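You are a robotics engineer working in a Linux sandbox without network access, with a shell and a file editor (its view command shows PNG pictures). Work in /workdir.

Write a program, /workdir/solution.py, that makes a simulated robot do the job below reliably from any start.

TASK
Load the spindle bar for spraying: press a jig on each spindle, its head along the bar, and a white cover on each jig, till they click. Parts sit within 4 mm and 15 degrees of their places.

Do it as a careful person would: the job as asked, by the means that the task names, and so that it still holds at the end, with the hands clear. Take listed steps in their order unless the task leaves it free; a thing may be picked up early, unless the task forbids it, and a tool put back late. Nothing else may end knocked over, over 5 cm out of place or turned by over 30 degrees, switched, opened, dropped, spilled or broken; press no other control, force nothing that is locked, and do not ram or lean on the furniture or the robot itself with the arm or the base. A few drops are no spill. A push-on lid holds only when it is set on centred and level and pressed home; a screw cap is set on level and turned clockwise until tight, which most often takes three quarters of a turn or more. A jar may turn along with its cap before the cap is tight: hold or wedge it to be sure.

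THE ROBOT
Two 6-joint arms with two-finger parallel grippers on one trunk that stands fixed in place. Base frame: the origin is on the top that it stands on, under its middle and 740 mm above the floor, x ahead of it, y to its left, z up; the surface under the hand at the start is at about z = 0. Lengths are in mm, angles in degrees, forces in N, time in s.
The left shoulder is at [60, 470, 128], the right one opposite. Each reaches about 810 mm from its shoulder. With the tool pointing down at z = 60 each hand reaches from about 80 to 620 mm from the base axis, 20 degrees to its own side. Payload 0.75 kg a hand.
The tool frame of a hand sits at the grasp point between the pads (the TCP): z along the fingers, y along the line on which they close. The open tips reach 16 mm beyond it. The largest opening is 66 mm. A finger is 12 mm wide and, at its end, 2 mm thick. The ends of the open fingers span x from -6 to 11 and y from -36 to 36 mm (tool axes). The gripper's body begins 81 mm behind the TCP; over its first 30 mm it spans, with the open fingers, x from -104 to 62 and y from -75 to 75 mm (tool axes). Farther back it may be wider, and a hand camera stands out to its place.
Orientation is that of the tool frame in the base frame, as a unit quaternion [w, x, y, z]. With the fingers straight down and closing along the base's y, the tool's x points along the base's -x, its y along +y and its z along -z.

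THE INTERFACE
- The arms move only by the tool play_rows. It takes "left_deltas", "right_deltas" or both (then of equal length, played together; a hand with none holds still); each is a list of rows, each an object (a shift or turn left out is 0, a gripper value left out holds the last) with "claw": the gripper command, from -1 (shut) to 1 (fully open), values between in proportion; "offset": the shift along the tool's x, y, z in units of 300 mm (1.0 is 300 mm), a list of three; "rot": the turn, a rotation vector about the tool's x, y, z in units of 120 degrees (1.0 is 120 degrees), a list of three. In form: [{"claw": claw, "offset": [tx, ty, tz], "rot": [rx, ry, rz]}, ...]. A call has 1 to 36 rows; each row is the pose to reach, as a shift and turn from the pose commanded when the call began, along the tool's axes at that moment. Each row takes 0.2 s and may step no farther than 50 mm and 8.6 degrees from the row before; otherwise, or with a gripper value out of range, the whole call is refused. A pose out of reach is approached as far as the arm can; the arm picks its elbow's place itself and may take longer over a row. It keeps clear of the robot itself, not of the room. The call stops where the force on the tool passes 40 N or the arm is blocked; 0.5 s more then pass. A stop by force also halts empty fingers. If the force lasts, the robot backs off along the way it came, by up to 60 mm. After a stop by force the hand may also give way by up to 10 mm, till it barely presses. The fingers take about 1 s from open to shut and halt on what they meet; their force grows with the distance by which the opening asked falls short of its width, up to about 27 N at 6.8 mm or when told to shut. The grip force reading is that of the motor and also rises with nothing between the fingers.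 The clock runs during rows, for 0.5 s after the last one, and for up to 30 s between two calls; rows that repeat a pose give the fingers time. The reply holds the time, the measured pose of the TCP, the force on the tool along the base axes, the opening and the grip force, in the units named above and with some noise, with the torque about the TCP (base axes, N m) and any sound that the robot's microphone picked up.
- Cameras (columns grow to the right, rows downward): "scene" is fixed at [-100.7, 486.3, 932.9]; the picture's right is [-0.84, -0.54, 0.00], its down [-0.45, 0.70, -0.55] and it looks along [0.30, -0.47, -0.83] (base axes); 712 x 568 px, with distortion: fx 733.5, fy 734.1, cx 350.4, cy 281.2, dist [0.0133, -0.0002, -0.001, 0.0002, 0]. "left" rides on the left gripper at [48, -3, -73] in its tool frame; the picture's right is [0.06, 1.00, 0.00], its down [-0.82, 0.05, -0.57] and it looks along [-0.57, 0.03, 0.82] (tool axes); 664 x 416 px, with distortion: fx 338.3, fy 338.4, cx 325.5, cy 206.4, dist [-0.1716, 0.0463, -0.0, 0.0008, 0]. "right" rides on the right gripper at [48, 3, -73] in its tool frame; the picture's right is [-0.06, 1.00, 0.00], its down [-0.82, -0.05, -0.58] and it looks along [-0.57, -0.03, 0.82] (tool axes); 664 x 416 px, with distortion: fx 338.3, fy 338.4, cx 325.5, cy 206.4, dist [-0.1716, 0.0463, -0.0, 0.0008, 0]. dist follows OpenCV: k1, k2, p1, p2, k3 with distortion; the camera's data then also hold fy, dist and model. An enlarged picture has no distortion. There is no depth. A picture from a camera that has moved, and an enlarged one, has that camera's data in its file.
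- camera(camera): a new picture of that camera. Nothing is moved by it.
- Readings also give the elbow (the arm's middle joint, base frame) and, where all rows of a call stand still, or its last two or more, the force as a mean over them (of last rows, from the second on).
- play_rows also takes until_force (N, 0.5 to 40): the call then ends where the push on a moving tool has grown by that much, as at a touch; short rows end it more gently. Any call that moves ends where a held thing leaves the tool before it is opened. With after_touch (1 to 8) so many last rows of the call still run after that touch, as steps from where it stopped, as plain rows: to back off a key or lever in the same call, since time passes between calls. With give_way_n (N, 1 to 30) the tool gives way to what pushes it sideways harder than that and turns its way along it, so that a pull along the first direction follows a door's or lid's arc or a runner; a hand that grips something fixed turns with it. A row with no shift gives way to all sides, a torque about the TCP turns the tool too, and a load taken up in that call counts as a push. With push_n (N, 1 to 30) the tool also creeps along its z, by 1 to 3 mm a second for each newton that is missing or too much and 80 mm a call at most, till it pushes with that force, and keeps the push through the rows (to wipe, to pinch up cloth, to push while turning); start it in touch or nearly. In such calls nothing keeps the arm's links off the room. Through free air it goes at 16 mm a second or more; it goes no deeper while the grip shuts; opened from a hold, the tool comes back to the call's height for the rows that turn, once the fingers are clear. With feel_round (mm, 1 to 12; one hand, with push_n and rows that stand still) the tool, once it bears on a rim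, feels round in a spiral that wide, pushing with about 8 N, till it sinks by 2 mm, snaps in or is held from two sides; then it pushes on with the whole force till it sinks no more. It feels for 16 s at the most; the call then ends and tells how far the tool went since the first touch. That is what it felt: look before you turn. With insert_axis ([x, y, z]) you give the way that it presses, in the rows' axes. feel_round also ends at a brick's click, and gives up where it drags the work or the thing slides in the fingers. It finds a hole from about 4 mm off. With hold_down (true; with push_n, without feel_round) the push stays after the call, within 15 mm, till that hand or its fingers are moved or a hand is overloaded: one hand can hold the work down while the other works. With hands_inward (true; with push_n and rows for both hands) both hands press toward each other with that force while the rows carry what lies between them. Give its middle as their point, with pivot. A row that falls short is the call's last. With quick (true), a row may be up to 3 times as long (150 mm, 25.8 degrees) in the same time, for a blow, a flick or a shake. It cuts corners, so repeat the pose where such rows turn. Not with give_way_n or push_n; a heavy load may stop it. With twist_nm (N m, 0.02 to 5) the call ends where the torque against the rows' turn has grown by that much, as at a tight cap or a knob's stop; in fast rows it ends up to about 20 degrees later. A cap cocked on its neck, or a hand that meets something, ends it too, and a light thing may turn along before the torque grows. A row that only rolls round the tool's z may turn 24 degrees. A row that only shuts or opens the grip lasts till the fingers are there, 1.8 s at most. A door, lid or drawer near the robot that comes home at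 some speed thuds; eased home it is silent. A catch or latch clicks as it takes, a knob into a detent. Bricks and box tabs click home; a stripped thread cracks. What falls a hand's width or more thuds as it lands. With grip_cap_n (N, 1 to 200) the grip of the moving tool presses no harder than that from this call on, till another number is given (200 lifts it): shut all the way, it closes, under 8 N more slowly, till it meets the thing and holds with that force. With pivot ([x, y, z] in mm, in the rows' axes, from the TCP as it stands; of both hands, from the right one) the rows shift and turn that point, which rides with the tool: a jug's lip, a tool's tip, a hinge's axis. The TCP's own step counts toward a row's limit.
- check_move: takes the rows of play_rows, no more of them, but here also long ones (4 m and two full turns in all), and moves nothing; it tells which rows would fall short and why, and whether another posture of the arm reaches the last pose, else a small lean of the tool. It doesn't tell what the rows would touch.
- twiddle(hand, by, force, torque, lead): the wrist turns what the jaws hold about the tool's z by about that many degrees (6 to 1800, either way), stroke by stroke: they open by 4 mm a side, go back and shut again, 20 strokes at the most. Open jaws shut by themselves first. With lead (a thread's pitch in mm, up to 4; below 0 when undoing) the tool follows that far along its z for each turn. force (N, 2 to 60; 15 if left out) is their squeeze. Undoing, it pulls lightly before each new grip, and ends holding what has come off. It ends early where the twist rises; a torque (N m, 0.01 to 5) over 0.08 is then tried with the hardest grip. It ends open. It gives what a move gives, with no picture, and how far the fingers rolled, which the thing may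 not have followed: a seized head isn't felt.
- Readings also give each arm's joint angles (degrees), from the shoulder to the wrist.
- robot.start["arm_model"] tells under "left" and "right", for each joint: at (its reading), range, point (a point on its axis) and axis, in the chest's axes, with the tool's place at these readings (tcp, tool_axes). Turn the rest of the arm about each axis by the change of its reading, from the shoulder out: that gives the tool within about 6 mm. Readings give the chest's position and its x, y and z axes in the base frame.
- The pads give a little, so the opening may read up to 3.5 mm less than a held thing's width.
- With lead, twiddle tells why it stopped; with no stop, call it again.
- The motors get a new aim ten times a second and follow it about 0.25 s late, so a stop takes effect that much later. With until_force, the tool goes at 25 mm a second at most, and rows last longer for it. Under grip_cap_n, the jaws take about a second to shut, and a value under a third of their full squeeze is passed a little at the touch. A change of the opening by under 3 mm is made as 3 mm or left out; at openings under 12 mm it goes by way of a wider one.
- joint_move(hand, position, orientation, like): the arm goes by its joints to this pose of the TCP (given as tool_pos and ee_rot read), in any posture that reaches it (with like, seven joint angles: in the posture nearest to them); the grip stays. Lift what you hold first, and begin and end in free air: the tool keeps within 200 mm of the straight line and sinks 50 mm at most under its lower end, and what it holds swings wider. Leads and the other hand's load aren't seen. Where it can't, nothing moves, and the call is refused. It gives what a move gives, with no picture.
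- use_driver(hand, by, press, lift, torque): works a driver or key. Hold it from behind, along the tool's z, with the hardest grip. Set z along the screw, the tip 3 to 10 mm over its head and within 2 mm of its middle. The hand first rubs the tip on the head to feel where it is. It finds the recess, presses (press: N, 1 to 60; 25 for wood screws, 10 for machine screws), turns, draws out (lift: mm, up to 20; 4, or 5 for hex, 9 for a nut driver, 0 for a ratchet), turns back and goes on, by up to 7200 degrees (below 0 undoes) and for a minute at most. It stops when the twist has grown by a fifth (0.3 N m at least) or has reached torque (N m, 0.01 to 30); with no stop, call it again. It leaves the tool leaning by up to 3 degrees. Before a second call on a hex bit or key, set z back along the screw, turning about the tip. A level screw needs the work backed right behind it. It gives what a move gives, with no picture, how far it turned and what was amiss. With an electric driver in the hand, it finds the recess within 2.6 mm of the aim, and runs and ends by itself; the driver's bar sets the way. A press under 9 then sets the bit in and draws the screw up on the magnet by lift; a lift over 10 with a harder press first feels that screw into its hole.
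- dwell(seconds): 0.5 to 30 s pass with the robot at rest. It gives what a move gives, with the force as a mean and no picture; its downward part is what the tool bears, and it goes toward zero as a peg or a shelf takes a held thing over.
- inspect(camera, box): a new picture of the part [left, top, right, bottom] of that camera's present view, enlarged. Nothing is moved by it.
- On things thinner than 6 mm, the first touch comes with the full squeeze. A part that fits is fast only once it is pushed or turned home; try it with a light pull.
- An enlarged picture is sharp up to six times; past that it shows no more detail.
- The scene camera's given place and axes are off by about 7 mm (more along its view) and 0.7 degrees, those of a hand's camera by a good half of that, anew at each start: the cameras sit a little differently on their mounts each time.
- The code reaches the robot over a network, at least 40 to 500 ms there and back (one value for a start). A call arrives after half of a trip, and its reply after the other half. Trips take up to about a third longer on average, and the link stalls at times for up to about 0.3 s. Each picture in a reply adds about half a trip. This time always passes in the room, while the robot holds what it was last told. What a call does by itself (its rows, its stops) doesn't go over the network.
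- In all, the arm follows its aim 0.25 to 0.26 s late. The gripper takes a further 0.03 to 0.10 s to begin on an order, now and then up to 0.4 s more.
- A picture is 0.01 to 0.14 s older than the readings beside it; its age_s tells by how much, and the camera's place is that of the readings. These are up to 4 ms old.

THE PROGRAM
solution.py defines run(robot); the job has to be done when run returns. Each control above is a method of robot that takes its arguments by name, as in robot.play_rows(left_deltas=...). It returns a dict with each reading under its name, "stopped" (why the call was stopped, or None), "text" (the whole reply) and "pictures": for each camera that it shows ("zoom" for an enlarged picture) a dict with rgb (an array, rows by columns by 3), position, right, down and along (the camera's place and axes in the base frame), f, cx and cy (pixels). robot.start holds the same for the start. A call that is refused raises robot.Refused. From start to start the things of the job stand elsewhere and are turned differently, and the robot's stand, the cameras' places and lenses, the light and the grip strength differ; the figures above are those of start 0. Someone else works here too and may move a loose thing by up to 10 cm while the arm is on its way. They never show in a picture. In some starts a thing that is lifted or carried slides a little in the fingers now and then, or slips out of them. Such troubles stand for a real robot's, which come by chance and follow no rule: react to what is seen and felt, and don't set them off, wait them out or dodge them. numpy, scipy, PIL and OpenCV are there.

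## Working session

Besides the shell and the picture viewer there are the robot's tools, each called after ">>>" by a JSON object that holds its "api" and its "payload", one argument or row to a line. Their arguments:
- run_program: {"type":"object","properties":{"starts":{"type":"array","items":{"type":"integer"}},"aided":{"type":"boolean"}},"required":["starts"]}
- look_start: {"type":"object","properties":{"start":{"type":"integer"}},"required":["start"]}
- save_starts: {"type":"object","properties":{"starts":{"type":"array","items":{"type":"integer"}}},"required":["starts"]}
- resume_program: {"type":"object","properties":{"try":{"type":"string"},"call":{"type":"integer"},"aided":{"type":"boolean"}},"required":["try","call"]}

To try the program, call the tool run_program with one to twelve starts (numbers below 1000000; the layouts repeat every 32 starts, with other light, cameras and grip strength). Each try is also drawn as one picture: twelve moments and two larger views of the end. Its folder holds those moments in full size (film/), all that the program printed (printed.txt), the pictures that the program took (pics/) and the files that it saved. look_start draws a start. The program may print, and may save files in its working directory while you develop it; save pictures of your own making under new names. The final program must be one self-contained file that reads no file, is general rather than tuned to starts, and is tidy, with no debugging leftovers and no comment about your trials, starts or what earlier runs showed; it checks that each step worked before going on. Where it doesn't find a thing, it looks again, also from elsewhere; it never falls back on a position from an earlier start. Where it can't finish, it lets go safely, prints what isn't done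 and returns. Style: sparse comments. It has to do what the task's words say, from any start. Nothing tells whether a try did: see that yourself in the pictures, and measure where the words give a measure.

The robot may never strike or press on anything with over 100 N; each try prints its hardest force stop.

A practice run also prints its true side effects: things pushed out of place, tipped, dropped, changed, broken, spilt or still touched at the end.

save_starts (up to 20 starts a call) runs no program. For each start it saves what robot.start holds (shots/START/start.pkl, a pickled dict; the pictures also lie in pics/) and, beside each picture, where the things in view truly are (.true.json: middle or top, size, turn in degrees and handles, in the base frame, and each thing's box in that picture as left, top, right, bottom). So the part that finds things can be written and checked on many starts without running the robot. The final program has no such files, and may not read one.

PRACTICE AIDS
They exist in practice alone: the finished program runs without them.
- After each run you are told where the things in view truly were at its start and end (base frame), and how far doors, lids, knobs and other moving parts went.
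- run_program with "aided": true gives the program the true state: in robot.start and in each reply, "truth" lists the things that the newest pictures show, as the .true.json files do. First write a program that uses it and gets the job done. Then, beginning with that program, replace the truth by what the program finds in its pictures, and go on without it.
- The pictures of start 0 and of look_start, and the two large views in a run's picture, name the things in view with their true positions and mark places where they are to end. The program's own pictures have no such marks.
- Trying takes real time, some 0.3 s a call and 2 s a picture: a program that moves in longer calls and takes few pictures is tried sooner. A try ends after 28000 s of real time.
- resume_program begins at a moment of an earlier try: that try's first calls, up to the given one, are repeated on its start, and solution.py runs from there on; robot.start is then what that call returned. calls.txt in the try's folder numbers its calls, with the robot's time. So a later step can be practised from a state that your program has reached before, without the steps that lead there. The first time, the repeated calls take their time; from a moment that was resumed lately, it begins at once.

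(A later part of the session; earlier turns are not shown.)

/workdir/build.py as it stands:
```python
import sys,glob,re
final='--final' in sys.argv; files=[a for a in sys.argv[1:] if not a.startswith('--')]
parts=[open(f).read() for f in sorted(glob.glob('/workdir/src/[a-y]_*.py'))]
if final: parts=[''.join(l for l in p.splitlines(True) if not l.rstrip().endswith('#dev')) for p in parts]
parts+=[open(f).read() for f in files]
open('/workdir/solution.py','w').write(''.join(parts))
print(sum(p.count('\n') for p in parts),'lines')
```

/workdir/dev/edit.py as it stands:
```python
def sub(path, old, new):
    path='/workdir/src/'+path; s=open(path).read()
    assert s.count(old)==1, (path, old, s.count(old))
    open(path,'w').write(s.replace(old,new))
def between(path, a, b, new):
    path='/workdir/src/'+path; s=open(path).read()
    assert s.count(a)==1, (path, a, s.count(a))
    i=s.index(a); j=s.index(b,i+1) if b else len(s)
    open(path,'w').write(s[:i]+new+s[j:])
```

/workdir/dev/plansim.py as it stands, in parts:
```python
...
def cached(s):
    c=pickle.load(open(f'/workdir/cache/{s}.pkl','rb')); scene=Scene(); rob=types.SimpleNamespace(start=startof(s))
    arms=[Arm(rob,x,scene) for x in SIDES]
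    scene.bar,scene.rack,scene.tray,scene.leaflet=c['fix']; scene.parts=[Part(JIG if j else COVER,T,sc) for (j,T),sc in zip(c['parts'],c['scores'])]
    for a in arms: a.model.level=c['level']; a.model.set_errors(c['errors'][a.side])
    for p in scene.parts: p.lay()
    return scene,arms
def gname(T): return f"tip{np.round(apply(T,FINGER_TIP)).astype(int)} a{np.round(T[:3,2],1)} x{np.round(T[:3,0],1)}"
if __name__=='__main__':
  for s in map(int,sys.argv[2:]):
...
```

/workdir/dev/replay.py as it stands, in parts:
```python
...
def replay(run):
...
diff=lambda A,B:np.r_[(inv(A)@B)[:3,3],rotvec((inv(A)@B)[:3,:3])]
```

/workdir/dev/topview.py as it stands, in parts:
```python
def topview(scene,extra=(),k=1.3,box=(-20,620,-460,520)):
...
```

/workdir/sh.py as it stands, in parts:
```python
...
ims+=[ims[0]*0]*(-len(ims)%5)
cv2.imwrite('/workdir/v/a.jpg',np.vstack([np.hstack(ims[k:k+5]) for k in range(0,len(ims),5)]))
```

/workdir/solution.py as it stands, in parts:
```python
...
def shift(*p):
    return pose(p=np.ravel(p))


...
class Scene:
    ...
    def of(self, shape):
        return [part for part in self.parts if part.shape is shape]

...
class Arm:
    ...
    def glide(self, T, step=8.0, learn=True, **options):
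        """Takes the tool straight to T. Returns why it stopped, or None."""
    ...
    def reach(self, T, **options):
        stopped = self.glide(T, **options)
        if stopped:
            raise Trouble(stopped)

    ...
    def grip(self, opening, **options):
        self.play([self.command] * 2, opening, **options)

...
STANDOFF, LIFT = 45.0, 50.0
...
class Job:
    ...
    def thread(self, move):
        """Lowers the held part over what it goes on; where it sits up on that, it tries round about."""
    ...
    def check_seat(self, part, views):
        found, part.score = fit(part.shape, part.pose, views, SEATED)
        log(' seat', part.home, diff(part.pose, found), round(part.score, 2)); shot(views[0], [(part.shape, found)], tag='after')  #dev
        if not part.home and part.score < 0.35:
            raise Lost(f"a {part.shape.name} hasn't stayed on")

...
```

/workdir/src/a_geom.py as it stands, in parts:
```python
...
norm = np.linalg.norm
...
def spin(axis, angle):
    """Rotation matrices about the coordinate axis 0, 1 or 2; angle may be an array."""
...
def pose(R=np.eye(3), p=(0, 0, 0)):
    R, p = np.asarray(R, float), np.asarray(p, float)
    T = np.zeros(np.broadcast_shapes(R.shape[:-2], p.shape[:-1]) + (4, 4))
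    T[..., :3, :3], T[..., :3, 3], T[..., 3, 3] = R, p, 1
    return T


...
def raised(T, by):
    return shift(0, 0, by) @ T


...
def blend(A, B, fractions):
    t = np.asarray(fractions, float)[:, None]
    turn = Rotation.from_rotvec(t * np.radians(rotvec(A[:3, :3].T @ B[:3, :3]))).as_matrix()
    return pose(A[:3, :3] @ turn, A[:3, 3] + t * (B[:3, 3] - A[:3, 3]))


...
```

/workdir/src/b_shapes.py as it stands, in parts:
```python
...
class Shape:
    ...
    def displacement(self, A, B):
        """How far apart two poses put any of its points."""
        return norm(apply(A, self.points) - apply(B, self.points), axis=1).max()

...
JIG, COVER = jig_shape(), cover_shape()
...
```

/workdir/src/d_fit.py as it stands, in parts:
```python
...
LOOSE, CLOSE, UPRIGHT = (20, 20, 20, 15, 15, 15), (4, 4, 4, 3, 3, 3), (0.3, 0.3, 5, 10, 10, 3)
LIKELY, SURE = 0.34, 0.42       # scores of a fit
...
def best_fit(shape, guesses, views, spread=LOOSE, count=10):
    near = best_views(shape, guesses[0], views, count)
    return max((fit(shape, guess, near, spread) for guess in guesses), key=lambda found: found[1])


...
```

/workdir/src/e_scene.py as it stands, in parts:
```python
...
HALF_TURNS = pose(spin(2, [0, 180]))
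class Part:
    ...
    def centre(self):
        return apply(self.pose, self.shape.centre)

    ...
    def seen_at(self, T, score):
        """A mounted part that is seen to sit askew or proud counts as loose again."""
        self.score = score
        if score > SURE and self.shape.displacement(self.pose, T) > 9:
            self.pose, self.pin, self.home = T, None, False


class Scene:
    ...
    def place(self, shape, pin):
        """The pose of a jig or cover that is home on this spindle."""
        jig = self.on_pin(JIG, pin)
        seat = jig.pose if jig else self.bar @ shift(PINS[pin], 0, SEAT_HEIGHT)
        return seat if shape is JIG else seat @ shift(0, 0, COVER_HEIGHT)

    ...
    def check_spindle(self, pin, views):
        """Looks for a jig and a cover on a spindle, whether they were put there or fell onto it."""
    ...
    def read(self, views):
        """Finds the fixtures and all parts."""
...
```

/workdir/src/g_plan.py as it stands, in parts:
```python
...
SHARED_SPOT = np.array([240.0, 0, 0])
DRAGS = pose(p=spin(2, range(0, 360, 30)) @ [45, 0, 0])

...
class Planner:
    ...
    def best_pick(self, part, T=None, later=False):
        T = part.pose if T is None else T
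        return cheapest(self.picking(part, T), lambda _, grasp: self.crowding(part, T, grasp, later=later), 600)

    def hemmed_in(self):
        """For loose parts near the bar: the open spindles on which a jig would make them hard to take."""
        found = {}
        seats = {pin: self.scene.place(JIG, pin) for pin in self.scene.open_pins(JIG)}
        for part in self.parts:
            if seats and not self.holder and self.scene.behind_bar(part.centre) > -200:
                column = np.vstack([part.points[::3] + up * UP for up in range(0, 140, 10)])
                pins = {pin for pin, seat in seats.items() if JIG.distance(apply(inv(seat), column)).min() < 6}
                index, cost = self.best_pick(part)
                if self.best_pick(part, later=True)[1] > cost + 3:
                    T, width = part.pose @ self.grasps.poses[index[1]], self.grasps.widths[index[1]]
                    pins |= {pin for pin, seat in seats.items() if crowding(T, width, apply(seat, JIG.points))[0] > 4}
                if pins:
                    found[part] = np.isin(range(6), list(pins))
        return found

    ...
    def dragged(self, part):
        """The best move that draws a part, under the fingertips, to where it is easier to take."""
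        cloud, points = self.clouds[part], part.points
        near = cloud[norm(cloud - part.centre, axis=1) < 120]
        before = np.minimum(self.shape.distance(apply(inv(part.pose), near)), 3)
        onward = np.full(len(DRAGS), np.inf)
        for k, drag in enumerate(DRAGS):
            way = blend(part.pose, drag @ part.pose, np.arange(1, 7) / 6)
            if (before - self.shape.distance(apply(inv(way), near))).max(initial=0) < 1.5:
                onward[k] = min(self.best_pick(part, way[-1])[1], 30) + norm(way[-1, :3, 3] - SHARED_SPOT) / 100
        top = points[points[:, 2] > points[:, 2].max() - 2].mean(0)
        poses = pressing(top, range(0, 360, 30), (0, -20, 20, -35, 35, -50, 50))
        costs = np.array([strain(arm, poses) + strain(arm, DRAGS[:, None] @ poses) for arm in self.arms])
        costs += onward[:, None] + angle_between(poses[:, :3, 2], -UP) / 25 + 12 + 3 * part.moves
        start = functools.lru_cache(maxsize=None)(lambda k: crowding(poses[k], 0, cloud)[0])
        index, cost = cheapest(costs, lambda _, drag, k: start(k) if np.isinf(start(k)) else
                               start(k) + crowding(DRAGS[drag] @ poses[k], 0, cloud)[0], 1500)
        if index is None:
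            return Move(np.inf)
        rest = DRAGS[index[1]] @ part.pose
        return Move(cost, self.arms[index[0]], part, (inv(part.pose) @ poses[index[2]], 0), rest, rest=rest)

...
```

```bash
cd /workdir && export OMP_NUM_THREADS=1; cat > /tmp/r6.py <<'EOF'
exec(open('/workdir/dev/replay.py').read())
sc,S,mk=replay('018_start2')
log=print
views=mk(S[3])
for pin in range(6): sc.check_spindle(pin,views)
T=sc.place(COVER,0)
for up in (0,12,24):
    F,s=best_fit(COVER,[raised(T,up)],views); print(diff(T,F),s)
F,s=best_fit(COVER,[T],views,CLOSE); print(diff(T,F),s)
EOF
python /tmp/r6.py; cat /tmp/plan.txt
```

```text
  spindle 0 [-0.29  0.14  5.07 -1.15  2.45 -0.54] 0.36 [ 0.53  0.22 -0.12  2.13  0.4   0.23] 0.62
  spindle 1 [ 0.36  0.21  5.85 -1.16 -1.2   2.51] 0.38 [-0.21  0.28 -0.11  1.7  -0.02  1.71] 0.61
  spindle 2 [-0.18 -0.19 -0.05 -0.07 -0.24  0.02] 0.61 [ 3.05 -0.39 -5.23 -7.75  1.12  0.11] 0.46
  spindle 3 [-0.37 -0.25 -0.32 -0.17  0.08 -0.66] 0.64 [  2.53   0.86  -4.24 -10.02  -1.2    0.8 ] 0.53
  spindle 4 [-0.05 -0.01 -0.71  0.12 -0.13 -0.33] 0.62 [ 2.49  0.33 -6.55 -7.07  0.86  1.24] 0.47
  spindle 5 [-0.32 -0.03 -0.73  0.01  0.13  0.56] 0.65 [-2.19 -1.49 -6.76 -1.17 -2.5   0.72] 0.47
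[ 0.54  0.21 -0.15  2.1   0.47  0.21] 0.6109289807651657
[ 0.54  0.23 -0.14  2.13  0.43  0.27] 0.6178727709011411
[-0.17 -1.38 18.09  3.87 -1.5   1.05] 0.15535727198548813
[ 0.54  0.23 -0.13  2.03  0.43  0.22] 0.6120739979345905
0 19 J0:2 J2:1 J1:2 J5:6 Cs:38 J3:1 Js:11 J4:1 C0:5 Cs:7 C1:1 Cs:7 C5:1 Cs:8 C4:1 Cs:8 C3:1 Cs:11 C2:2 21s
1 18 J0:2 J3:1 J4:5 J5:1 J1:10 Cd:17 Cs:38 J2:1 C0:5 C1:6 Cs:6 C5:1 Cs:7 C4:1 Cs:7 C2:2 Cs:15 C3:1 38s
2 18 J5:3 J2:3 J3:5 J1:6 Js:7 J4:1 Js:9 J0:2 C0:5 C1:5 Cs:7 C5:1 Cs:8 C4:1 Cs:7 C3:1 Cs:7 C2:2 27s
3 20 J1:2 J3:3 J5:3 J2:3 J4:6 Js:14 J0:1 Cs:6 C0:1 Cs:7 C5:1 Cs:7 C4:1 Cs:8 C1:1 Cs:7 C2:1 Cd:16 Cs:10 C3:2 17s
4 20 J1:1 J3:3 J2:5 Js:13 J4:2 J5:14 Js:11 J0:1 Cs:7 C5:1 Cs:8 C0:1 Cs:6 C1:1 Cs:8 C2:1 Cs:7 C4:1 Cs:9 C3:1 21s
5 23 J0:1 J1:3 J4:1 J5:2 Cs:15(6) J2:1 J3:1 C0:1 Cs:8 C1:1 Cs:8 C2:1 Cs:7 C5:0 Cs:10 C4:1 Cd:45 Cd:47 Cd:50 Cd:27 Cs:48 Cs:22 C3:1 25s
```

```bash
cd /workdir && python - <<'EOF'
exec(open('/workdir/dev/edit.py').read())
sub('e_scene.py',"if score > SURE and self.shape.displacement(self.pose, T) > 9:","if score > SURE and min(self.shape.displacement(place, T) for place in self.pose @ HALF_TURNS) > 9:")
EOF
export OMP_NUM_THREADS=1; python dev/plansim.py v 5 | cut -c1-170; cat dev/topview.py | head -30; cat /tmp/plan.txt | tail -n +7; pgrep -fa plansim
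```

```text
5 J 12 r [228. -39.   9.] -> 0 1.1 pick 0.0 tip[ 0 -2 25] a[ 0.  -0.8 -0.6] x[ 0.   0.6 -0.8] 1.9s
5 J 12 l [110. 244.  30.] -> 1 2.6 pick 0.0 tip[ 4  6 30] a[ 0.5  0.8 -0.3] x[-0.1 -0.2 -1. ] 1.6s
5 J 12 l [314. 159.  15.] -> 4 1.1 pick 0.0 tip[-2  6 23] a[-0.2  0.9 -0.5] x[ 0.1 -0.4 -0.9] 1.4s
5 J 12 l [353. 304.   9.] -> 5 2.0 pick 0.0 tip[ 0 -2 25] a[ 0.  -0.9 -0.5] x[ 0.   0.5 -0.9] 1.0s
5 C 32.5 r [321.  -3.  12.] -> (array([ 280., -320.]), np.float64(0.93)) 15.2 pick 6.3 tip[-12  -1  -1] a[ 0.  -0.9 -0.3] x[-1. -0. -0.] 6.3s
5 J 12 l [152. 249.   9.] -> 2 1.5 pick 0.0 tip[ 0 -3 25] a[ 0.  -1.  -0.3] x[ 0.   0.3 -1. ] 0.6s
5 J 12 l [171. 169.   9.] -> 3 1.3 pick 0.0 tip[ 0 -2 25] a[ 0.  -0.9 -0.5] x[ 0.   0.5 -0.9] 0.6s
5 C 24.2 r [ 280. -320.   16.] -> 0 0.6 pick 0.0 tip[ 0  0 -7] a[ 0.  0. -1.] x[1. 0. 0.] 0.4s
5 C 32.5 r [ 172. -315.   12.] -> (array([ 240., -320.]), np.float64(0.93)) 8.0 pick 0.0 tip[ 0 -1 -1] a[ 0.  -0.9 -0.3] x[-1. -0. -0.] 0.7s
5 C 24.2 r [ 240. -320.   16.] -> 1 0.7 pick 0.0 tip[ 0  0 -7] a[ 0.  0. -1.] x[1. 0. 0.] 0.3s
5 C 32.5 r [  32. -209.   12.] -> (array([ 120., -200.]), np.float64(0.93)) 7.6 pick 0.0 tip[ 0  1 -1] a[ 0.   0.9 -0.3] x[-1.  0. -0.] 1.3s
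5 C 24.2 r [ 120. -200.   16.] -> 2 1.1 pick 0.0 tip[ 0  0 -7] a[ 0.  0. -1.] x[1. 0. 0.] 0.3s
5 C 32.5 l [111.  51.  12.] -> (array([120.,  40.]), np.float64(0.93)) 6.7 pick 0.0 tip[ 0  1 -1] a[ 0.   0.9 -0.3] x[ 1. -0.  0.] 0.7s
5 C 24.2 l [120.  40.  16.] -> 5 0.5 pick 0.0 tip[ 0  0 -7] a[ 0.  0. -1.] x[1. 0. 0.] 0.3s
5 C 32.5 r [ 89. -70.  12.] -> (array([120.,  40.]), np.float64(0.93)) 9.9 pick 0.0 tip[1 1 1] a[-0.5 -0.8 -0.3] x[-0.9  0.5  0.2] 0.9s
5 C 24.2 l [120.  40.  16.] -> 4 1.1 pick 0.0 tip[ 2  0 -5] a[ 0.3  0.  -1. ] x[-1.   0.  -0.3] 0.3s
5 C 0 r [ 337. -150.   12.] -> (array([ 337., -105.]), np.float64(-0.0)) 44.8 pick 0.0 tip[  0 -14   2] a[-0.   0.9  0.3] x[ 0.1  0.3 -0.9] 0.8s
5 C 0 r [ 337. -105.   12.] -> (array([337., -60.]), np.float64(-0.0)) 47.5 pick 0.0 tip[  0 -14   2] a[-0.   0.9  0.3] x[ 0.1  0.3 -0.9] 0.9s
5 C 0 r [337. -60.  12.] -> (array([314., -21.]), np.float64(-0.0)) 50.1 pick 0.0 tip[  0 -14   2] a[-0.   0.9  0.3] x[ 0.1  0.3 -0.9] 1.1s
5 C 0 r [314. -21.  12.] -> (array([269., -21.]), np.float64(-0.0)) 27.0 pick 0.0 tip[  0 -14   2] a[-0.   0.9  0.3] x[-0.1 -0.3  0.9] 1.4s
5 C 29 r [269. -21.  12.] -> (array([240., -40.]), np.float64(0.0)) 48.3 pick 0.0 tip[0 8 0] a[ 0.  1. -0.] x[ 1. -0.  0.] 0.4s
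5 C 32.5 l [240. -40.  12.] -> (array([120.,  40.]), np.float64(0.93)) 22.2 pick 0.0 tip[ 0  1 -1] a[ 0.   0.9 -0.3] x[ 1. -0.  0.] 1.0s
5 C 24.2 l [120.  40.  16.] -> 3 1.0 pick 0.0 tip[ 0  0 -7] a[ 0.  0. -1.] x[1. 0. 0.] 0.0s
5 23 J0:1 J1:3 J4:1 J5:2 Cs:15(6) J2:1 J3:1 C0:1 Cs:8 C1:1 Cs:8 C2:1 Cs:7 C5:0 Cs:10 C4:1 Cd:45 Cd:47 Cd:50 Cd:27 Cs:48 Cs:22 C3:1 24s
def topview(scene,extra=(),k=1.3,box=(-20,620,-460,520)):
    x0,x1,y0,y1=box; im=np.full((int((x1-x0)*k),int((y1-y0)*k),3),60,np.uint8)
    def dots(P,c):
        for p in P[np.argsort(P[:,2])]:
            u,v=int((y1-p[1])*k),int((x1-p[0])*k)
            cv2.circle(im,(u,v),max(1,int(k)),tuple(int(a*min(1,.5+p[2]/80)) for a in c),-1)
    dots(apply(scene.bar,BAR.points),(200,160,160)); dots(apply(scene.rack,RACK.points),(255,255,255)); dots(apply(scene.tray,TRAY.points),(200,255,200))
    L=apply(scene.leaflet,LEAFLET.points); dots(L[L[:,2]<30],(255,255,255)); dots(STAND,(120,120,120))
    for p in scene.parts: dots(p.points,(0,140,255) if p.shape is JIG else (255,255,255))
    for P in extra: dots(P,(255,0,255))
    return im
6 17 J3:4 J4:4 J2:3 J1:4 J5:5 J0:7 C0:5 Cs:6 C5:1 Cs:8 C4:1 Cs:7 C1:1 Cs:7 C3:1 Cs:7 C2:2 13s
7 18 J1:2 J4:4 J3:3 J5:9 J2:2 Cs:16 J0:2 C0:1 Cs:6 C1:1 Cs:7 C2:1 Cs:8 C5:1 Cs:8 C4:1 Cs:11 C3:1 14s
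8 19 J0:2 J3:1 J2:2 J1:5 Js:8 J4:1 J5:1 Cs:6 C0:1 Cs:7 C5:1 Cs:9 C4:1 Cs:8 C3:1 Cs:10 C1:1 Cs:14 C2:2 17s
```

```bash
cd /workdir && export OMP_NUM_THREADS=1; cat > /tmp/t.py <<'EOF'
exec(open('/workdir/dev/plansim.py').read().split("if __name__")[0]); exec(open('/workdir/dev/topview.py').read())
ims=[]
for s in map(int,sys.argv[1:]):
    scene,arms=cached(s); im=topview(scene,k=0.8); cv2.putText(im,str(s),(5,25),0,.8,(0,255,255),2); ims.append(im)
    print(s,[(p.centre.round().astype(int).tolist(),p.pose[:3,2].round(1).tolist()) for p in scene.of(COVER)])
ims+=[ims[0]*0]*(len(ims)%2)
cv2.imwrite('/workdir/v/a.jpg',np.vstack([np.hstack(ims[k:k+2]) for k in range(0,len(ims),2)]))
EOF
python /tmp/t.py 5 1
```

```text
5 [([321, -3, 12], [0.9, -0.4, 0.0]), ([172, -315, 12], [-0.1, -1.0, 0.0]), ([337, -150, 12], [1.0, -0.1, -0.0]), ([32, -209, 12], [-0.2, -1.0, -0.0]), ([111, 51, 12], [-0.1, 1.0, 0.0]), ([89, -70, 12], [-1.0, 0.2, 0.0])]
1 [([380, 52, 12], [1.0, -0.1, 0.0]), ([208, 187, 12], [-0.9, -0.5, 0.0]), ([298, -290, 12], [1.0, 0.0, 0.0]), ([226, -299, 12], [0.8, 0.5, -0.0]), ([322, -162, 19], [0.0, 0.0, 1.0]), ([239, -161, 19], [-0.0, 0.0, 1.0])]
```

View /workdir/v/a.jpg

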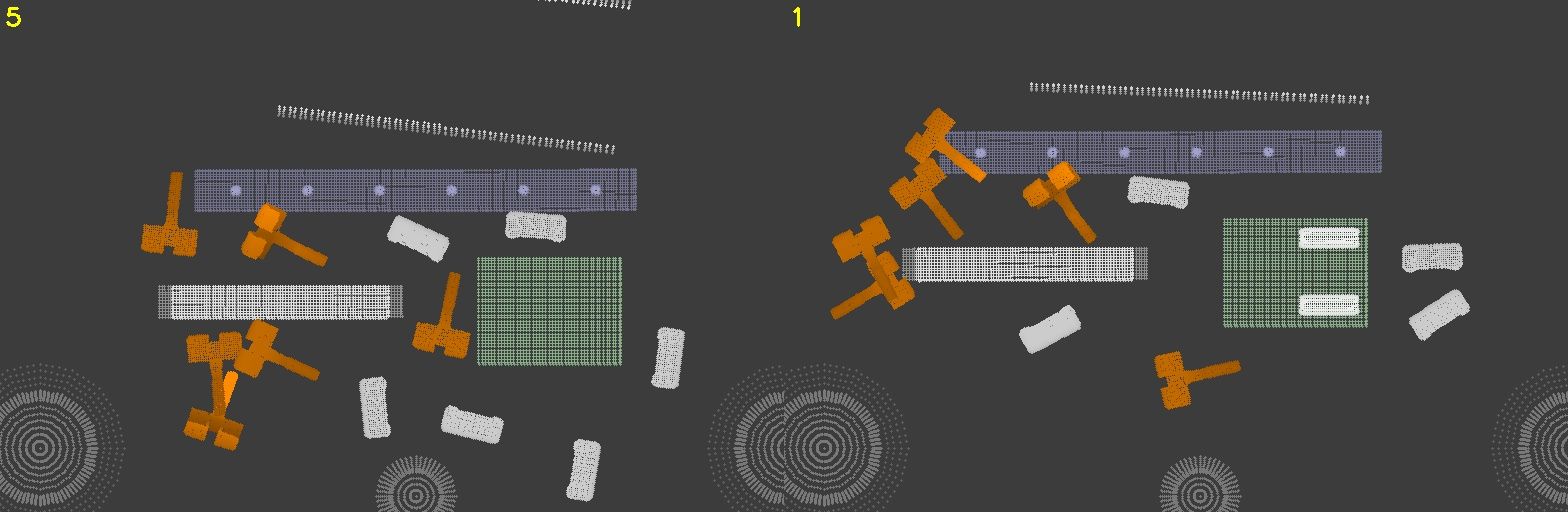

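```bash
cd /workdir && pkill -f plansim; python - <<'EOF'
exec(open('/workdir/dev/edit.py').read())
G='g_plan.py'
sub(G,"DRAGS = pose(p=spin(2, range(0, 360, 30)) @ [45, 0, 0])","DRAGS = pose(p=np.vstack([spin(2, range(0, 360, 30)) @ [length, 0, 0] for length in (16, 32, 60)]))")
sub(G,'''                if self.best_pick(part, later=True)[1] > cost + 3:
''','''                if cost > 12:
                    pins |= {pin for pin, seat in seats.items() if norm(seat[:2, 3] - part.centre[:2]) < 140}
                elif self.best_pick(part, later=True)[1] > cost + 3:
''')
sub(G,"way = blend(part.pose, drag @ part.pose, np.arange(1, 7) / 6)","way = blend(part.pose, drag @ part.pose, np.arange(1, 9) / 8)")
EOF
export OMP_NUM_THREADS=1; (python dev/plansim.py q 1 3 5 7 9 11 13 15 17 19 21 23 25 27 29 31 > /tmp/plan1.txt 2>&1 &); python dev/plansim.py q 0 2 4 6 8 10 12 14 16 18 20 22 24 26 28 30 > /tmp/plan0.txt 2>&1; sleep 20; sort -n /tmp/plan0.txt /tmp/plan1.txt
```

```text
0 19 J0:2 J2:1 J1:2 J5:6 Cs:38 J3:1 Js:11 J4:1 C0:5 Cs:7 C1:1 Cs:7 C5:1 Cs:8 C4:1 Cs:8 C3:1 Cs:11 C2:2 23s
1 18 J0:2 J4:1 J5:5 Js:8 J1:1 Cd:14 Cs:10 J3:9 J2:1 C5:0 C0:5 C1:6 Cs:6 C4:1 Cs:7 C2:2 Cs:7 C3:1 40s
2 18 J5:3 J2:3 J3:5 J1:6 Js:7 J4:1 Js:9 J0:2 C0:5 C1:5 Cs:7 C5:1 Cs:8 C4:1 Cs:7 C3:1 Cs:7 C2:2 27s
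3 20 J1:2 J3:3 J5:3 J2:3 J4:6 Js:14 J0:1 Cs:6 C0:1 Cs:7 C5:1 Cs:7 C4:1 Cs:8 C1:1 Cs:7 C2:1 Cd:16 Cs:10 C3:2 16s
4 20 J1:1 J3:3 J2:5 Js:13 J4:2 J5:14 Js:11 J0:1 Cs:7 C5:1 Cs:8 C0:1 Cs:6 C1:1 Cs:8 C2:1 Cs:7 C4:1 Cs:9 C3:1 21s
5 21 J4:4 J5:4 Cs:14 J3:5 Cd:21 J2:3 Cs:16(6) Js:9 J1:1 Js:10 J0:1 C0:1 C1:1 Cs:8 C2:1 Cs:8 C5:2 Cs:7 C4:1 Cs:10 C3:1 36s
6 17 J3:4 J4:4 J2:3 J1:4 J5:5 J0:7 C0:5 Cs:6 C5:1 Cs:8 C4:1 Cs:7 C1:1 Cs:7 C3:1 Cs:7 C2:2 13s
7 18 J1:2 J4:4 J3:3 J5:9 J2:2 Cs:16 J0:2 C0:1 Cs:6 C1:1 Cs:7 C2:1 Cs:8 C5:1 Cs:8 C4:1 Cs:11 C3:1 13s
8 19 J0:2 J3:1 J2:2 J1:5 Js:8 J4:1 J5:1 Cs:6 C0:1 Cs:7 C5:1 Cs:9 C4:1 Cs:8 C3:1 Cs:10 C1:1 Cs:14 C2:2 17s
9 20 J3:4 J5:5 J2:5 Js:8 J4:2 Cd:15 J1:11 Js:22 J0:1 C0:6 Cs:7 C1:1 Cs:7 C5:1 Cs:6 C4:1 Cs:10 C2:2 Cs:9 C3:1 34s
10 18 J2:3 J5:3 J1:6 J4:7 J3:6 J0:9 Cs:8 C0:1 Cs:8 C1:1 Cs:7 C2:1 Cs:8 C5:1 Cs:6 C4:1 Cs:8 C3:1 19s
11 18 J5:2 J3:3 J4:3 Js:22(13) J1:1 J2:3 J0:4 C0:6 Cs:6 C5:1 Cs:7 C1:1 Cs:9 C4:1 Cs:9 C2:1 Cs:8 C3:1 24s
12 17 J3:4 J2:3 J4:3 J5:2 Cs:16(6) J0:2 Js:8 J1:1 C0:1 C1:5 C5:5 Cs:7 C4:1 Cs:9 C2:2 Cs:8 C3:1 28s
13 19 J0:1 J2:1 J4:1 J1:4 J5:5 Js:18 Cd:17 Cs:16(6) J3:1 C5:1 C0:5 Cs:6 C4:1 Cs:7 C1:1 Cs:9 C3:1 Cs:9 C2:2 41s
14 22 J5:3 J0:3 Js:9 J1:3 Cs:7 Cd:26 Cs:22 J2:5 Js:8 J3:1 Js:16 J4:1 C5:1 C4:1 Cs:6 C0:1 Cs:6 C1:1 Cs:7 C3:1 Cs:9 C2:1 29s
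15 19 J0:1 J5:1 J1:2 Cs:11 Cd:15 J2:2 Cs:10 J4:2 J3:2 C5:1 C4:1 Cs:7 C0:1 Cs:7 C3:1 Cs:7 C1:1 Cs:11 C2:2 30s
16 19 J3:4 J4:4 J5:4 Js:7 J0:1 Cs:13 J2:2 Js:10 J1:1 C0:1 C1:5 Cs:7 C5:0 Cs:7 C4:1 Cs:7 C2:1 Cs:6 C3:1 27s
17 18 J0:3 J4:1 J2:2 J3:2 J5:2 Cs:17(7) J1:5 C0:1 Cs:6 C5:1 Cs:7 C4:1 Cs:7 C1:1 Cs:9 C3:1 Cs:9 C2:2 27s
18 20 J0:1 J4:1 J3:1 J5:1 Cd:19 Cs:45 Cs:17 J2:1 J1:4 C0:1 Cs:7 C1:1 Cs:8 C2:2 Cs:6 C5:1 Cs:7 C4:1 Cs:7 C3:1 16s
19 20 J0:1 J5:2 J4:2 J1:3 J2:4 Js:6 J3:0 Cs:6 C0:1 Cs:8 C1:1 Cs:7 C2:1 Cs:10 C5:1 Cs:10 C3:2 Cs:36 Cs:10 C4:1 20s
20 21 J0:1 J5:3 Cd:19 J1:7 Js:10 J4:1 Js:7 J3:1 Cs:41 J2:1 C0:6 Cs:6 C5:1 Cs:7 C1:1 Cs:7 C4:1 Cs:14 C3:1 Cs:19 C2:1 52s
21 19 J0:1 J2:3 J3:2 J4:7 Js:9 J5:2 Js:23(7) J1:2 C0:5 Cs:7 C1:1 Cs:7 C2:1 Cs:6 C5:1 Cs:6 C4:1 Cs:7 C3:1 34s
22 20 J4:1 J0:3 J3:6 J5:17(12) Cd:23 Cs:19 J1:1 J2:1 C0:1 Cs:7 C1:1 Cs:8 C5:1 Cs:7 C4:1 Cs:7 C3:1 Cd:15 Cs:10 C2:2 33s
23 20 J4:4 J5:3 Js:11 Cs:10 J0:2 Js:20(12) J1:1 J3:1 J2:2 C0:1 C1:6 Cs:7 C5:1 Cs:6 C4:1 Cs:12 C3:1 Cs:38 Cs:11 C2:2 43s
24 19 J0:1 J3:3 J2:3 J4:7 Js:8 J5:1 Js:10 J1:1 C0:5 Cs:7 C1:1 Cs:7 C5:1 Cs:8 C4:1 Cs:7 C2:1 Cs:8 C3:2 26s
25 21 J4:4 J5:4 Cd:16 J0:11 J1:2 Cd:14 J3:13 Js:11 J2:1 C0:5 Cs:7 C1:1 Cs:7 C5:1 Cs:10 C4:1 Cs:13 C2:2 Cd:15 Cs:11 C3:1 41s
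26 21 J2:2 J5:3 Js:8 J3:2 J4:5 Cd:21 Cs:17 Js:9 J1:2 J0:10(6) C0:1 Cs:8 C1:1 Cs:7 C5:1 Cs:7 C4:1 Cs:8 C3:1 Cs:8 C2:2 26s
27 17 J0:2 J4:2 J5:2 J2:3 J3:1 Cs:14(6) J1:4 C0:1 C1:6 Cs:8 C2:2 Cs:8 C5:1 Cs:7 C4:1 Cs:7 C3:1 30s
28 19 J1:2 J0:2 J5:1 J2:1 Js:18 J4:1 Js:10 J3:1 C0:5 Cs:7 C1:1 Cs:7 C5:1 Cs:7 C4:1 Cs:7 C3:1 Cs:7 C2:1 29s
30 18 J0:2 J5:1 J2:2 J1:2 J3:4 J4:2 C0:6 Cs:7 C1:1 Cs:7 C5:1 Cs:8 C4:1 Cs:7 C3:1 Cd:18 Cs:12 C2:2 23s
```

```bash
cd /workdir && cat > exp/e4.py <<'EOF'

_mount=Job.mount; _skipped=set()
def mount(self,move):
    arm,part=move.arm,move.part
    if part.shape in _skipped: return _mount(self,move)
    _skipped.add(part.shape); T=self.thread(move); arm.heard.clear(); arm.glide(raised(T,7),learn=False); log('SKIP PUSH')
    arm.held, part.pose, part.pin = None, move.goal, move.pin
    arm.grip(arm.opening+12); arm.reach(arm.tool @ shift(0, 0, -STANDOFF), learn=False); self.check_seat(arm,part)
Job.mount=mount
EOF
python build.py exp/base.py exp/e4.py && python -m pyflakes solution.py 2>/dev/null | head; python -c "import ast;ast.parse(open('/workdir/solution.py').read())"; cat /tmp/plan1.txt | tail -2
```

```text
1899 lines
25 21 J4:4 J5:4 Cd:16 J0:11 J1:2 Cd:14 J3:13 Js:11 J2:1 C0:5 Cs:7 C1:1 Cs:7 C5:1 Cs:10 C4:1 Cs:13 C2:2 Cd:15 Cs:11 C3:1 41s
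27 17 J0:2 J4:2 J5:2 J2:3 J3:1 Cs:14(6) J1:4 C0:1 C1:6 Cs:8 C2:2 Cs:8 C5:1 Cs:7 C4:1 Cs:7 C3:1 30s
```

>>> {"api": "run_program", "payload": {
  "starts": [1,5,14,22,25]
}}

```text
start 1: the program ran to its end; ended at 3112 s after 1924 calls; force stops 0; side effects: none; picture: runs/019_start1/film.png
truly, at the start (base frame, mm): clean jig middle [435.0, 311.0, 19.0], turned 141.0 degrees; clean jig middle [298.0, 408.0, 9.0], turned 118.0 degrees; clean jig middle [259.0, 416.0, 8.0], turned 31.0 degrees; clean jig middle [365.0, 166.0, 15.0], turned -55.0 degrees; clean jig middle [370.0, 333.0, 8.0], turned 128.0 degrees; clean jig middle [157.0, 2.0, 8.0], turned -167.0 degrees; bare cover middle [385.0, 53.0, 12.0], turned 83.0 degrees; bare cover middle [327.0, -161.0, 20.0], turned -90.0 degrees; bare cover middle [302.0, -289.0, 12.0], turned 92.0 degrees; bare cover middle [231.0, -298.0, 12.0], turned 123.0 degrees; bare cover middle [213.0, 188.0, 12.0], turned -63.0 degrees; bare cover middle [243.0, -161.0, 20.0], turned -90.0 degrees; supply blister tray middle [285.0, -120.0, 8.0], turned -90.0 degrees; leaflet middle [599.0, -10.0, 133.0], turned -92.0 degrees
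truly, at the end (base frame, mm): clean jig middle [435.0, 275.0, 86.0], turned 89.0 degrees; clean jig middle [435.0, 5.0, 86.0], turned 90.0 degrees; clean jig middle [435.0, 95.0, 86.0], turned 90.0 degrees; clean jig middle [435.0, 185.0, 86.0], turned -92.0 degrees; clean jig middle [435.0, -85.0, 86.0], turned 91.0 degrees; clean jig middle [435.0, -175.0, 86.0], turned 89.0 degrees; bare cover middle [435.0, 5.0, 124.0], turned -90.0 degrees; bare cover middle [435.0, -85.0, 124.0], turned 90.0 degrees; bare cover middle [435.0, 275.0, 124.0], turned -90.0 degrees; bare cover middle [435.0, 185.0, 124.0], turned 90.0 degrees; bare cover middle [435.0, 95.0, 124.0], turned 90.0 degrees; bare cover middle [435.0, -175.0, 124.0], turned 90.0 degrees
Trouble: a cover isn't where it was
Trouble: a cover isn't where it was
Trouble: a cover isn't where it was
Trouble: a cover isn't where it was
Trouble: a cover isn't where it was
Trouble: a cover isn't where it was
Trouble: a cover isn't where it was
Trouble: a cover isn't where it was
Trouble: a cover isn't where it was
Trouble: a cover isn't where it was
Trouble: stopped in row 2 (left hand): the force on the tool changed by as much as was asked; the commanded pose now lies on the row's line, as far along as the tool got
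All six jigs and covers are home.

start 5: the program crashed; ended at 4703 s after 2652 calls; force stops 0; side effects: none; picture: runs/019_start5/film.png
truly, at the start (base frame, mm): clean jig middle [317.0, 159.0, 15.0], turned -27.0 degrees; clean jig middle [114.0, 244.0, 28.0], turned 71.0 degrees; clean jig middle [357.0, 304.0, 8.0], turned -96.0 degrees; clean jig middle [174.0, 169.0, 9.0], turned 155.0 degrees; clean jig middle [155.0, 249.0, 8.0], turned 94.0 degrees; clean jig middle [231.0, -38.0, 8.0], turned -102.0 degrees; bare cover middle [324.0, -3.0, 12.0], turned 65.0 degrees; bare cover middle [34.0, -210.0, 12.0], turned -9.0 degrees; bare cover middle [113.0, 52.0, 12.0], turned -174.0 degrees; bare cover middle [91.0, -70.0, 12.0], turned -104.0 degrees; bare cover middle [339.0, -150.0, 12.0], turned 85.0 degrees; bare cover middle [175.0, -315.0, 12.0], turned -7.0 degrees; leaflet middle [549.0, -49.0, 133.0], turned -96.0 degrees; supply blister tray middle [235.0, -170.0, 8.0], turned -90.0 degrees
truly, at the end (base frame, mm): clean jig middle [385.0, 135.0, 86.0], turned -91.0 degrees; clean jig middle [385.0, 45.0, 86.0], turned -90.0 degrees; clean jig middle [385.0, -135.0, 86.0], turned 90.0 degrees; clean jig middle [385.0, -225.0, 86.0], turned 90.0 degrees; clean jig middle [385.0, -45.0, 86.0], turned 90.0 degrees; clean jig middle [385.0, 225.0, 86.0], turned 90.0 degrees; bare cover middle [385.0, 225.0, 124.0], turned 89.0 degrees; bare cover middle [130.0, -124.0, 12.0], turned 87.0 degrees; bare cover middle [385.0, 135.0, 124.0], turned -90.0 degrees; bare cover middle [385.0, -225.0, 124.0], turned 90.0 degrees; bare cover middle [340.0, -119.0, 12.0], turned 85.0 degrees; bare cover middle [189.0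, -286.0, 15.0], turned -166.0 degrees; supply blister tray middle [236.0, -170.0, 8.0], turned -90.0 degrees; leaflet middle [549.0, -49.0, 133.0], turned -96.0 degrees
ere it was
Trouble: a cover isn't where it was
Trouble: a cover isn't where it was
Trouble: stopped in row 25 (right hand): the arm was blocked (upper arm on something outside); the commanded pose is now the measured one
Trouble: stopped in row 7 (right hand): the arm was blocked (upper arm on something outside); the commanded pose is now the measured one
Trouble: a cover isn't where it was
Trouble: a cover isn't where it was
Trouble: stopped in row 8 (right hand): the held thing left the tool; the commanded pose is now the measured one
Trouble: a cover isn't where it was
Trouble: a cover isn't where it was
Trouble: a cover isn't where it was
solution.py:368: RuntimeWarning: invalid value encountered in cast
  cv2.fillConvexPoly(free, cv2.convexHull(np.int32(np.rint(outline))), 0)
Traceback (most recent call last):
  File "solution.py", line 1846, in run
    job.work()
    ~~~~~~~~^^
  File "solution.py", line 1826, in work
    if self.step():
       ~~~~~~~~~^^
  File "solution.py", line 1794, in step
    self.survey()
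    ~~~~~~~~~~~^^
  File "solution.py", line 1527, in survey
    views = self.tour(0 if first else 1)
  File "solution.py", line 1519, in tour
    arm.travel(q if arm.side == "left" else q * MIRROR, 66)
    ~~~~~~~~~~^^^^^^^^^^^^^^^^^^^^^^^^^^^^^^^^^^^^^^^^^^^^^
  File "solution.py", line 1094, in travel
    corners = room(goal) > 0 and clearance(self.model.tool(goal), widest, cloud) > -2 and self.route(self.q, goal, cloud, widest)
                                                                                          ~~~~~~~~~~^^^^^^^^^^^^^^^^^^^^^^^^^^^^^
  File "solution.py", line 1088, in route
    return next((via + [goal] for via in options if self.is_free([start, *via, goal], cloud, opening)), None)
  File "solution.py", line 1088, in <genexpr>
    return next((via + [goal] for via in options if self.is_free([start, *via, goal], cloud, opening)), None)
                                                    ~~~~~~~~~~~~^^^^^^^^^^^^^^^^^^^^^^^^^^^^^^^^^^^^^
  File "solution.py", line 1062, in is_free
    counts = [int(np.abs(b - a) @ [0.7, 0.7, 0.6, 0.3, 0.3, 0.2] + 2) for a, b in zip(corners, corners[1:])]
              ~~~^^^^^^^^^^^^^^^^^^^^^^^^^^^^^^^^^^^^^^^^^^^^^^^^^^^^
ValueError: cannot convert float NaN to integer

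start 14: the program ran to its end; ended at 2010 s after 1107 calls; force stops 0; side effects: none; picture: runs/019_start14/film.png
truly, at the start (base frame, mm): clean jig middle [320.0, 275.0, 8.0], turned -22.0 degrees; clean jig middle [228.0, 359.0, 10.0], turned -139.0 degrees; clean jig middle [78.0, 119.0, 8.0], turned -15.0 degrees; clean jig middle [254.0, 452.0, 10.0], turned -144.0 degrees; clean jig middle [264.0, 6.0, 8.0], turned 83.0 degrees; clean jig middle [245.0, 60.0, 55.0], turned 0.0 degrees; bare cover middle [159.0, 87.0, 12.0], turned -97.0 degrees; bare cover middle [329.0, 34.0, 12.0], turned 112.0 degrees; bare cover middle [95.0, -98.0, 12.0], turned -60.0 degrees; bare cover middle [78.0, -217.0, 12.0], turned 106.0 degrees; bare cover middle [168.0, -11.0, 12.0], turned 95.0 degrees; bare cover middle [396.0, -323.0, 12.0], turned -3.0 degrees; supply blister tray middle [235.0, -170.0, 8.0], turned -90.0 degrees; leaflet middle [559.0, 69.0, 133.0], turned -92.0 degrees
truly, at the end (base frame, mm): clean jig middle [385.0, -135.0, 86.0], turned 91.0 degrees; clean jig middle [385.0, -45.0, 86.0], turned 89.0 degrees; clean jig middle [385.0, 135.0, 86.0], turned 89.0 degrees; clean jig middle [385.0, 225.0, 86.0], turned -89.0 degrees; clean jig middle [385.0, 45.0, 86.0], turned 89.0 degrees; clean jig middle [385.0, -225.0, 86.0], turned 87.0 degrees; bare cover middle [385.0, 135.0, 124.0], turned 90.0 degrees; bare cover middle [385.0, 225.0, 124.0], turned 91.0 degrees; bare cover middle [385.0, 45.0, 124.0], turned 90.0 degrees; bare cover middle [385.0, -135.0, 124.0], turned 90.0 degrees; bare cover middle [385.0, -225.0, 124.0], turned 89.0 degrees; bare cover middle [385.0, -45.0, 124.0], turned -90.0 degrees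; scrap tray middle [350.0, 750.0, 15.0], turned -90.0 degrees; supply blister tray middle [235.0, -170.0, 8.0], turned -90.0 degrees
Trouble: a jig isn't where it was
Trouble: no free way
Trouble: no free way
Trouble: no free way
Trouble: a cover isn't where it was
Trouble: a cover isn't where it was
All six jigs and covers are home.

start 22: the program ran to its end; ended at 4631 s after 2614 calls; force stops 0; side effects: none; picture: runs/019_start22/film.png
truly, at the start (base frame, mm): clean jig middle [144.0, 163.0, 8.0], turned -60.0 degrees; clean jig middle [415.0, 253.0, 35.0], turned 48.0 degrees; clean jig middle [352.0, 370.0, 8.0], turned 175.0 degrees; clean jig middle [419.0, 109.0, 29.0], turned 73.0 degrees; clean jig middle [122.0, -126.0, 8.0], turned 62.0 degrees; clean jig middle [382.0, -203.0, 8.0], turned -1.0 degrees; bare cover middle [251.0, 217.0, 12.0], turned 104.0 degrees; bare cover middle [197.0, -11.0, 12.0], turned -83.0 degrees; bare cover middle [381.0, -63.0, 12.0], turned 105.0 degrees; bare cover middle [295.0, -282.0, 12.0], turned 8.0 degrees; bare cover middle [351.0, 38.0, 12.0], turned -85.0 degrees; bare cover middle [232.0, 33.0, 12.0], turned -49.0 degrees; supply blister tray middle [285.0, -120.0, 8.0], turned -90.0 degrees; leaflet middle [572.0, 114.0, 133.0], turned -94.0 degrees
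truly, at the end (base frame, mm): clean jig middle [435.0, 185.0, 86.0], turned 89.0 degrees; clean jig middle [435.0, 275.0, 86.0], turned -97.0 degrees; clean jig middle [435.0, 5.0, 86.0], turned 88.0 degrees; clean jig middle [435.0, 95.0, 86.0], turned 91.0 degrees; clean jig middle [435.0, -85.0, 86.0], turned 91.0 degrees; clean jig middle [435.0, -175.0, 86.0], turned 91.0 degrees; bare cover middle [251.0, 217.0, 12.0], turned 104.0 degrees; bare cover middle [197.0, -11.0, 12.0], turned -83.0 degrees; bare cover middle [389.0, -40.0, 12.0], turned 86.0 degrees; bare cover middle [295.0, -282.0, 12.0], turned 8.0 degrees; bare cover middle [435.0, 275.0, 124.0], turned 84.0 degrees; bare cover middle [232.0, 33.0, 12.0], turned -49.0 degrees
Trouble: a cover isn't where it was
Trouble: a cover isn't where it was
Trouble: a cover isn't where it was
Trouble: a cover isn't where it was
Trouble: a cover isn't where it was
Trouble: a cover isn't where it was
Trouble: stopped in row 8 (right hand): the arm was blocked (upper arm on something outside); the commanded pose is now the measured one
Trouble: stopped in row 5 (left hand): the held thing left the tool; the commanded pose is now the measured one
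Trouble: a cover isn't where it was
Trouble: stopped in row 9 (right hand): the arm was blocked (upper arm on something outside); the commanded pose is now the measured one
Trouble: a cover isn't where it was
Trouble: a cover isn't where it was
Trouble: a cover isn't where it was
Trouble: a cover isn't where it was
Trouble: a cover isn't where it was
Trouble: a cover isn't where it was
Trouble: a cover isn't where it was
Trouble: stopped in row 6 (right hand): the arm was blocked (upper arm on something outside); the commanded pose is now the measured one
Trouble: a cover isn't where it was
Trouble: a cover isn't where it was
Not done: cover on spindle 1, cover on spindle 2, cover on spindle 3, cover on spindle 4, cover on spindle 5

start 25: the program ran to its end; ended at 3231 s after 1622 calls; force stops 0; side effects: none; picture: runs/019_start25/film.png
truly, at the start (base frame, mm): clean jig middle [182.0, 171.0, 8.0], turned -131.0 degrees; clean jig middle [441.0, 423.0, 8.0], turned -8.0 degrees; clean jig middle [196.0, 47.0, 8.0], turned -82.0 degrees; clean jig middle [424.0, 406.0, 19.0], turned -8.0 degrees; clean jig middle [230.0, 25.0, 8.0], turned 112.0 degrees; clean jig middle [181.0, 324.0, 8.0], turned 82.0 degrees; bare cover middle [376.0, -166.0, 12.0], turned -92.0 degrees; bare cover middle [100.0, -12.0, 12.0], turned -102.0 degrees; bare cover middle [332.0, -308.0, 12.0], turned 17.0 degrees; bare cover middle [285.0, -160.0, 20.0], turned -90.0 degrees; bare cover middle [323.0, 71.0, 17.0], turned -142.0 degrees; bare cover middle [64.0, -92.0, 12.0], turned 17.0 degrees; supply blister tray middle [285.0, -120.0, 8.0], turned -90.0 degrees; leaflet middle [584.0, 52.0, 133.0], turned -85.0 degrees
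truly, at the end (base frame, mm): clean jig middle [435.0, 275.0, 86.0], turned 89.0 degrees; clean jig middle [435.0, 5.0, 86.0], turned 91.0 degrees; clean jig middle [435.0, -175.0, 86.0], turned 91.0 degrees; clean jig middle [435.0, 95.0, 86.0], turned 91.0 degrees; clean jig middle [435.0, -85.0, 86.0], turned 91.0 degrees; clean jig middle [435.0, 185.0, 86.0], turned 90.0 degrees; bare cover middle [435.0, 5.0, 124.0], turned 90.0 degrees; bare cover middle [435.0, 185.0, 124.0], turned 90.0 degrees; bare cover middle [435.0, -85.0, 124.0], turned 90.0 degrees; bare cover middle [435.0, -175.0, 124.0], turned 91.0 degrees; bare cover middle [435.0, 95.0, 124.0], turned -90.0 degrees; bare cover middle [435.0, 275.0, 124.0], turned 90.0 degrees
Trouble: a cover isn't where it was
Trouble: a cover isn't where it was
Trouble: a cover isn't where it was
Trouble: a cover isn't where it was
Trouble: a cover isn't where it was
Trouble: a cover isn't where it was
Trouble: stopped in row 8 (right hand): the arm was blocked (upper arm on something outside); the commanded pose is now the measured one
Trouble: a cover isn't where it was
Trouble: a cover isn't where it was
Trouble: a cover isn't where it was
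Trouble: a cover isn't where it was
All six jigs and covers are home.
```

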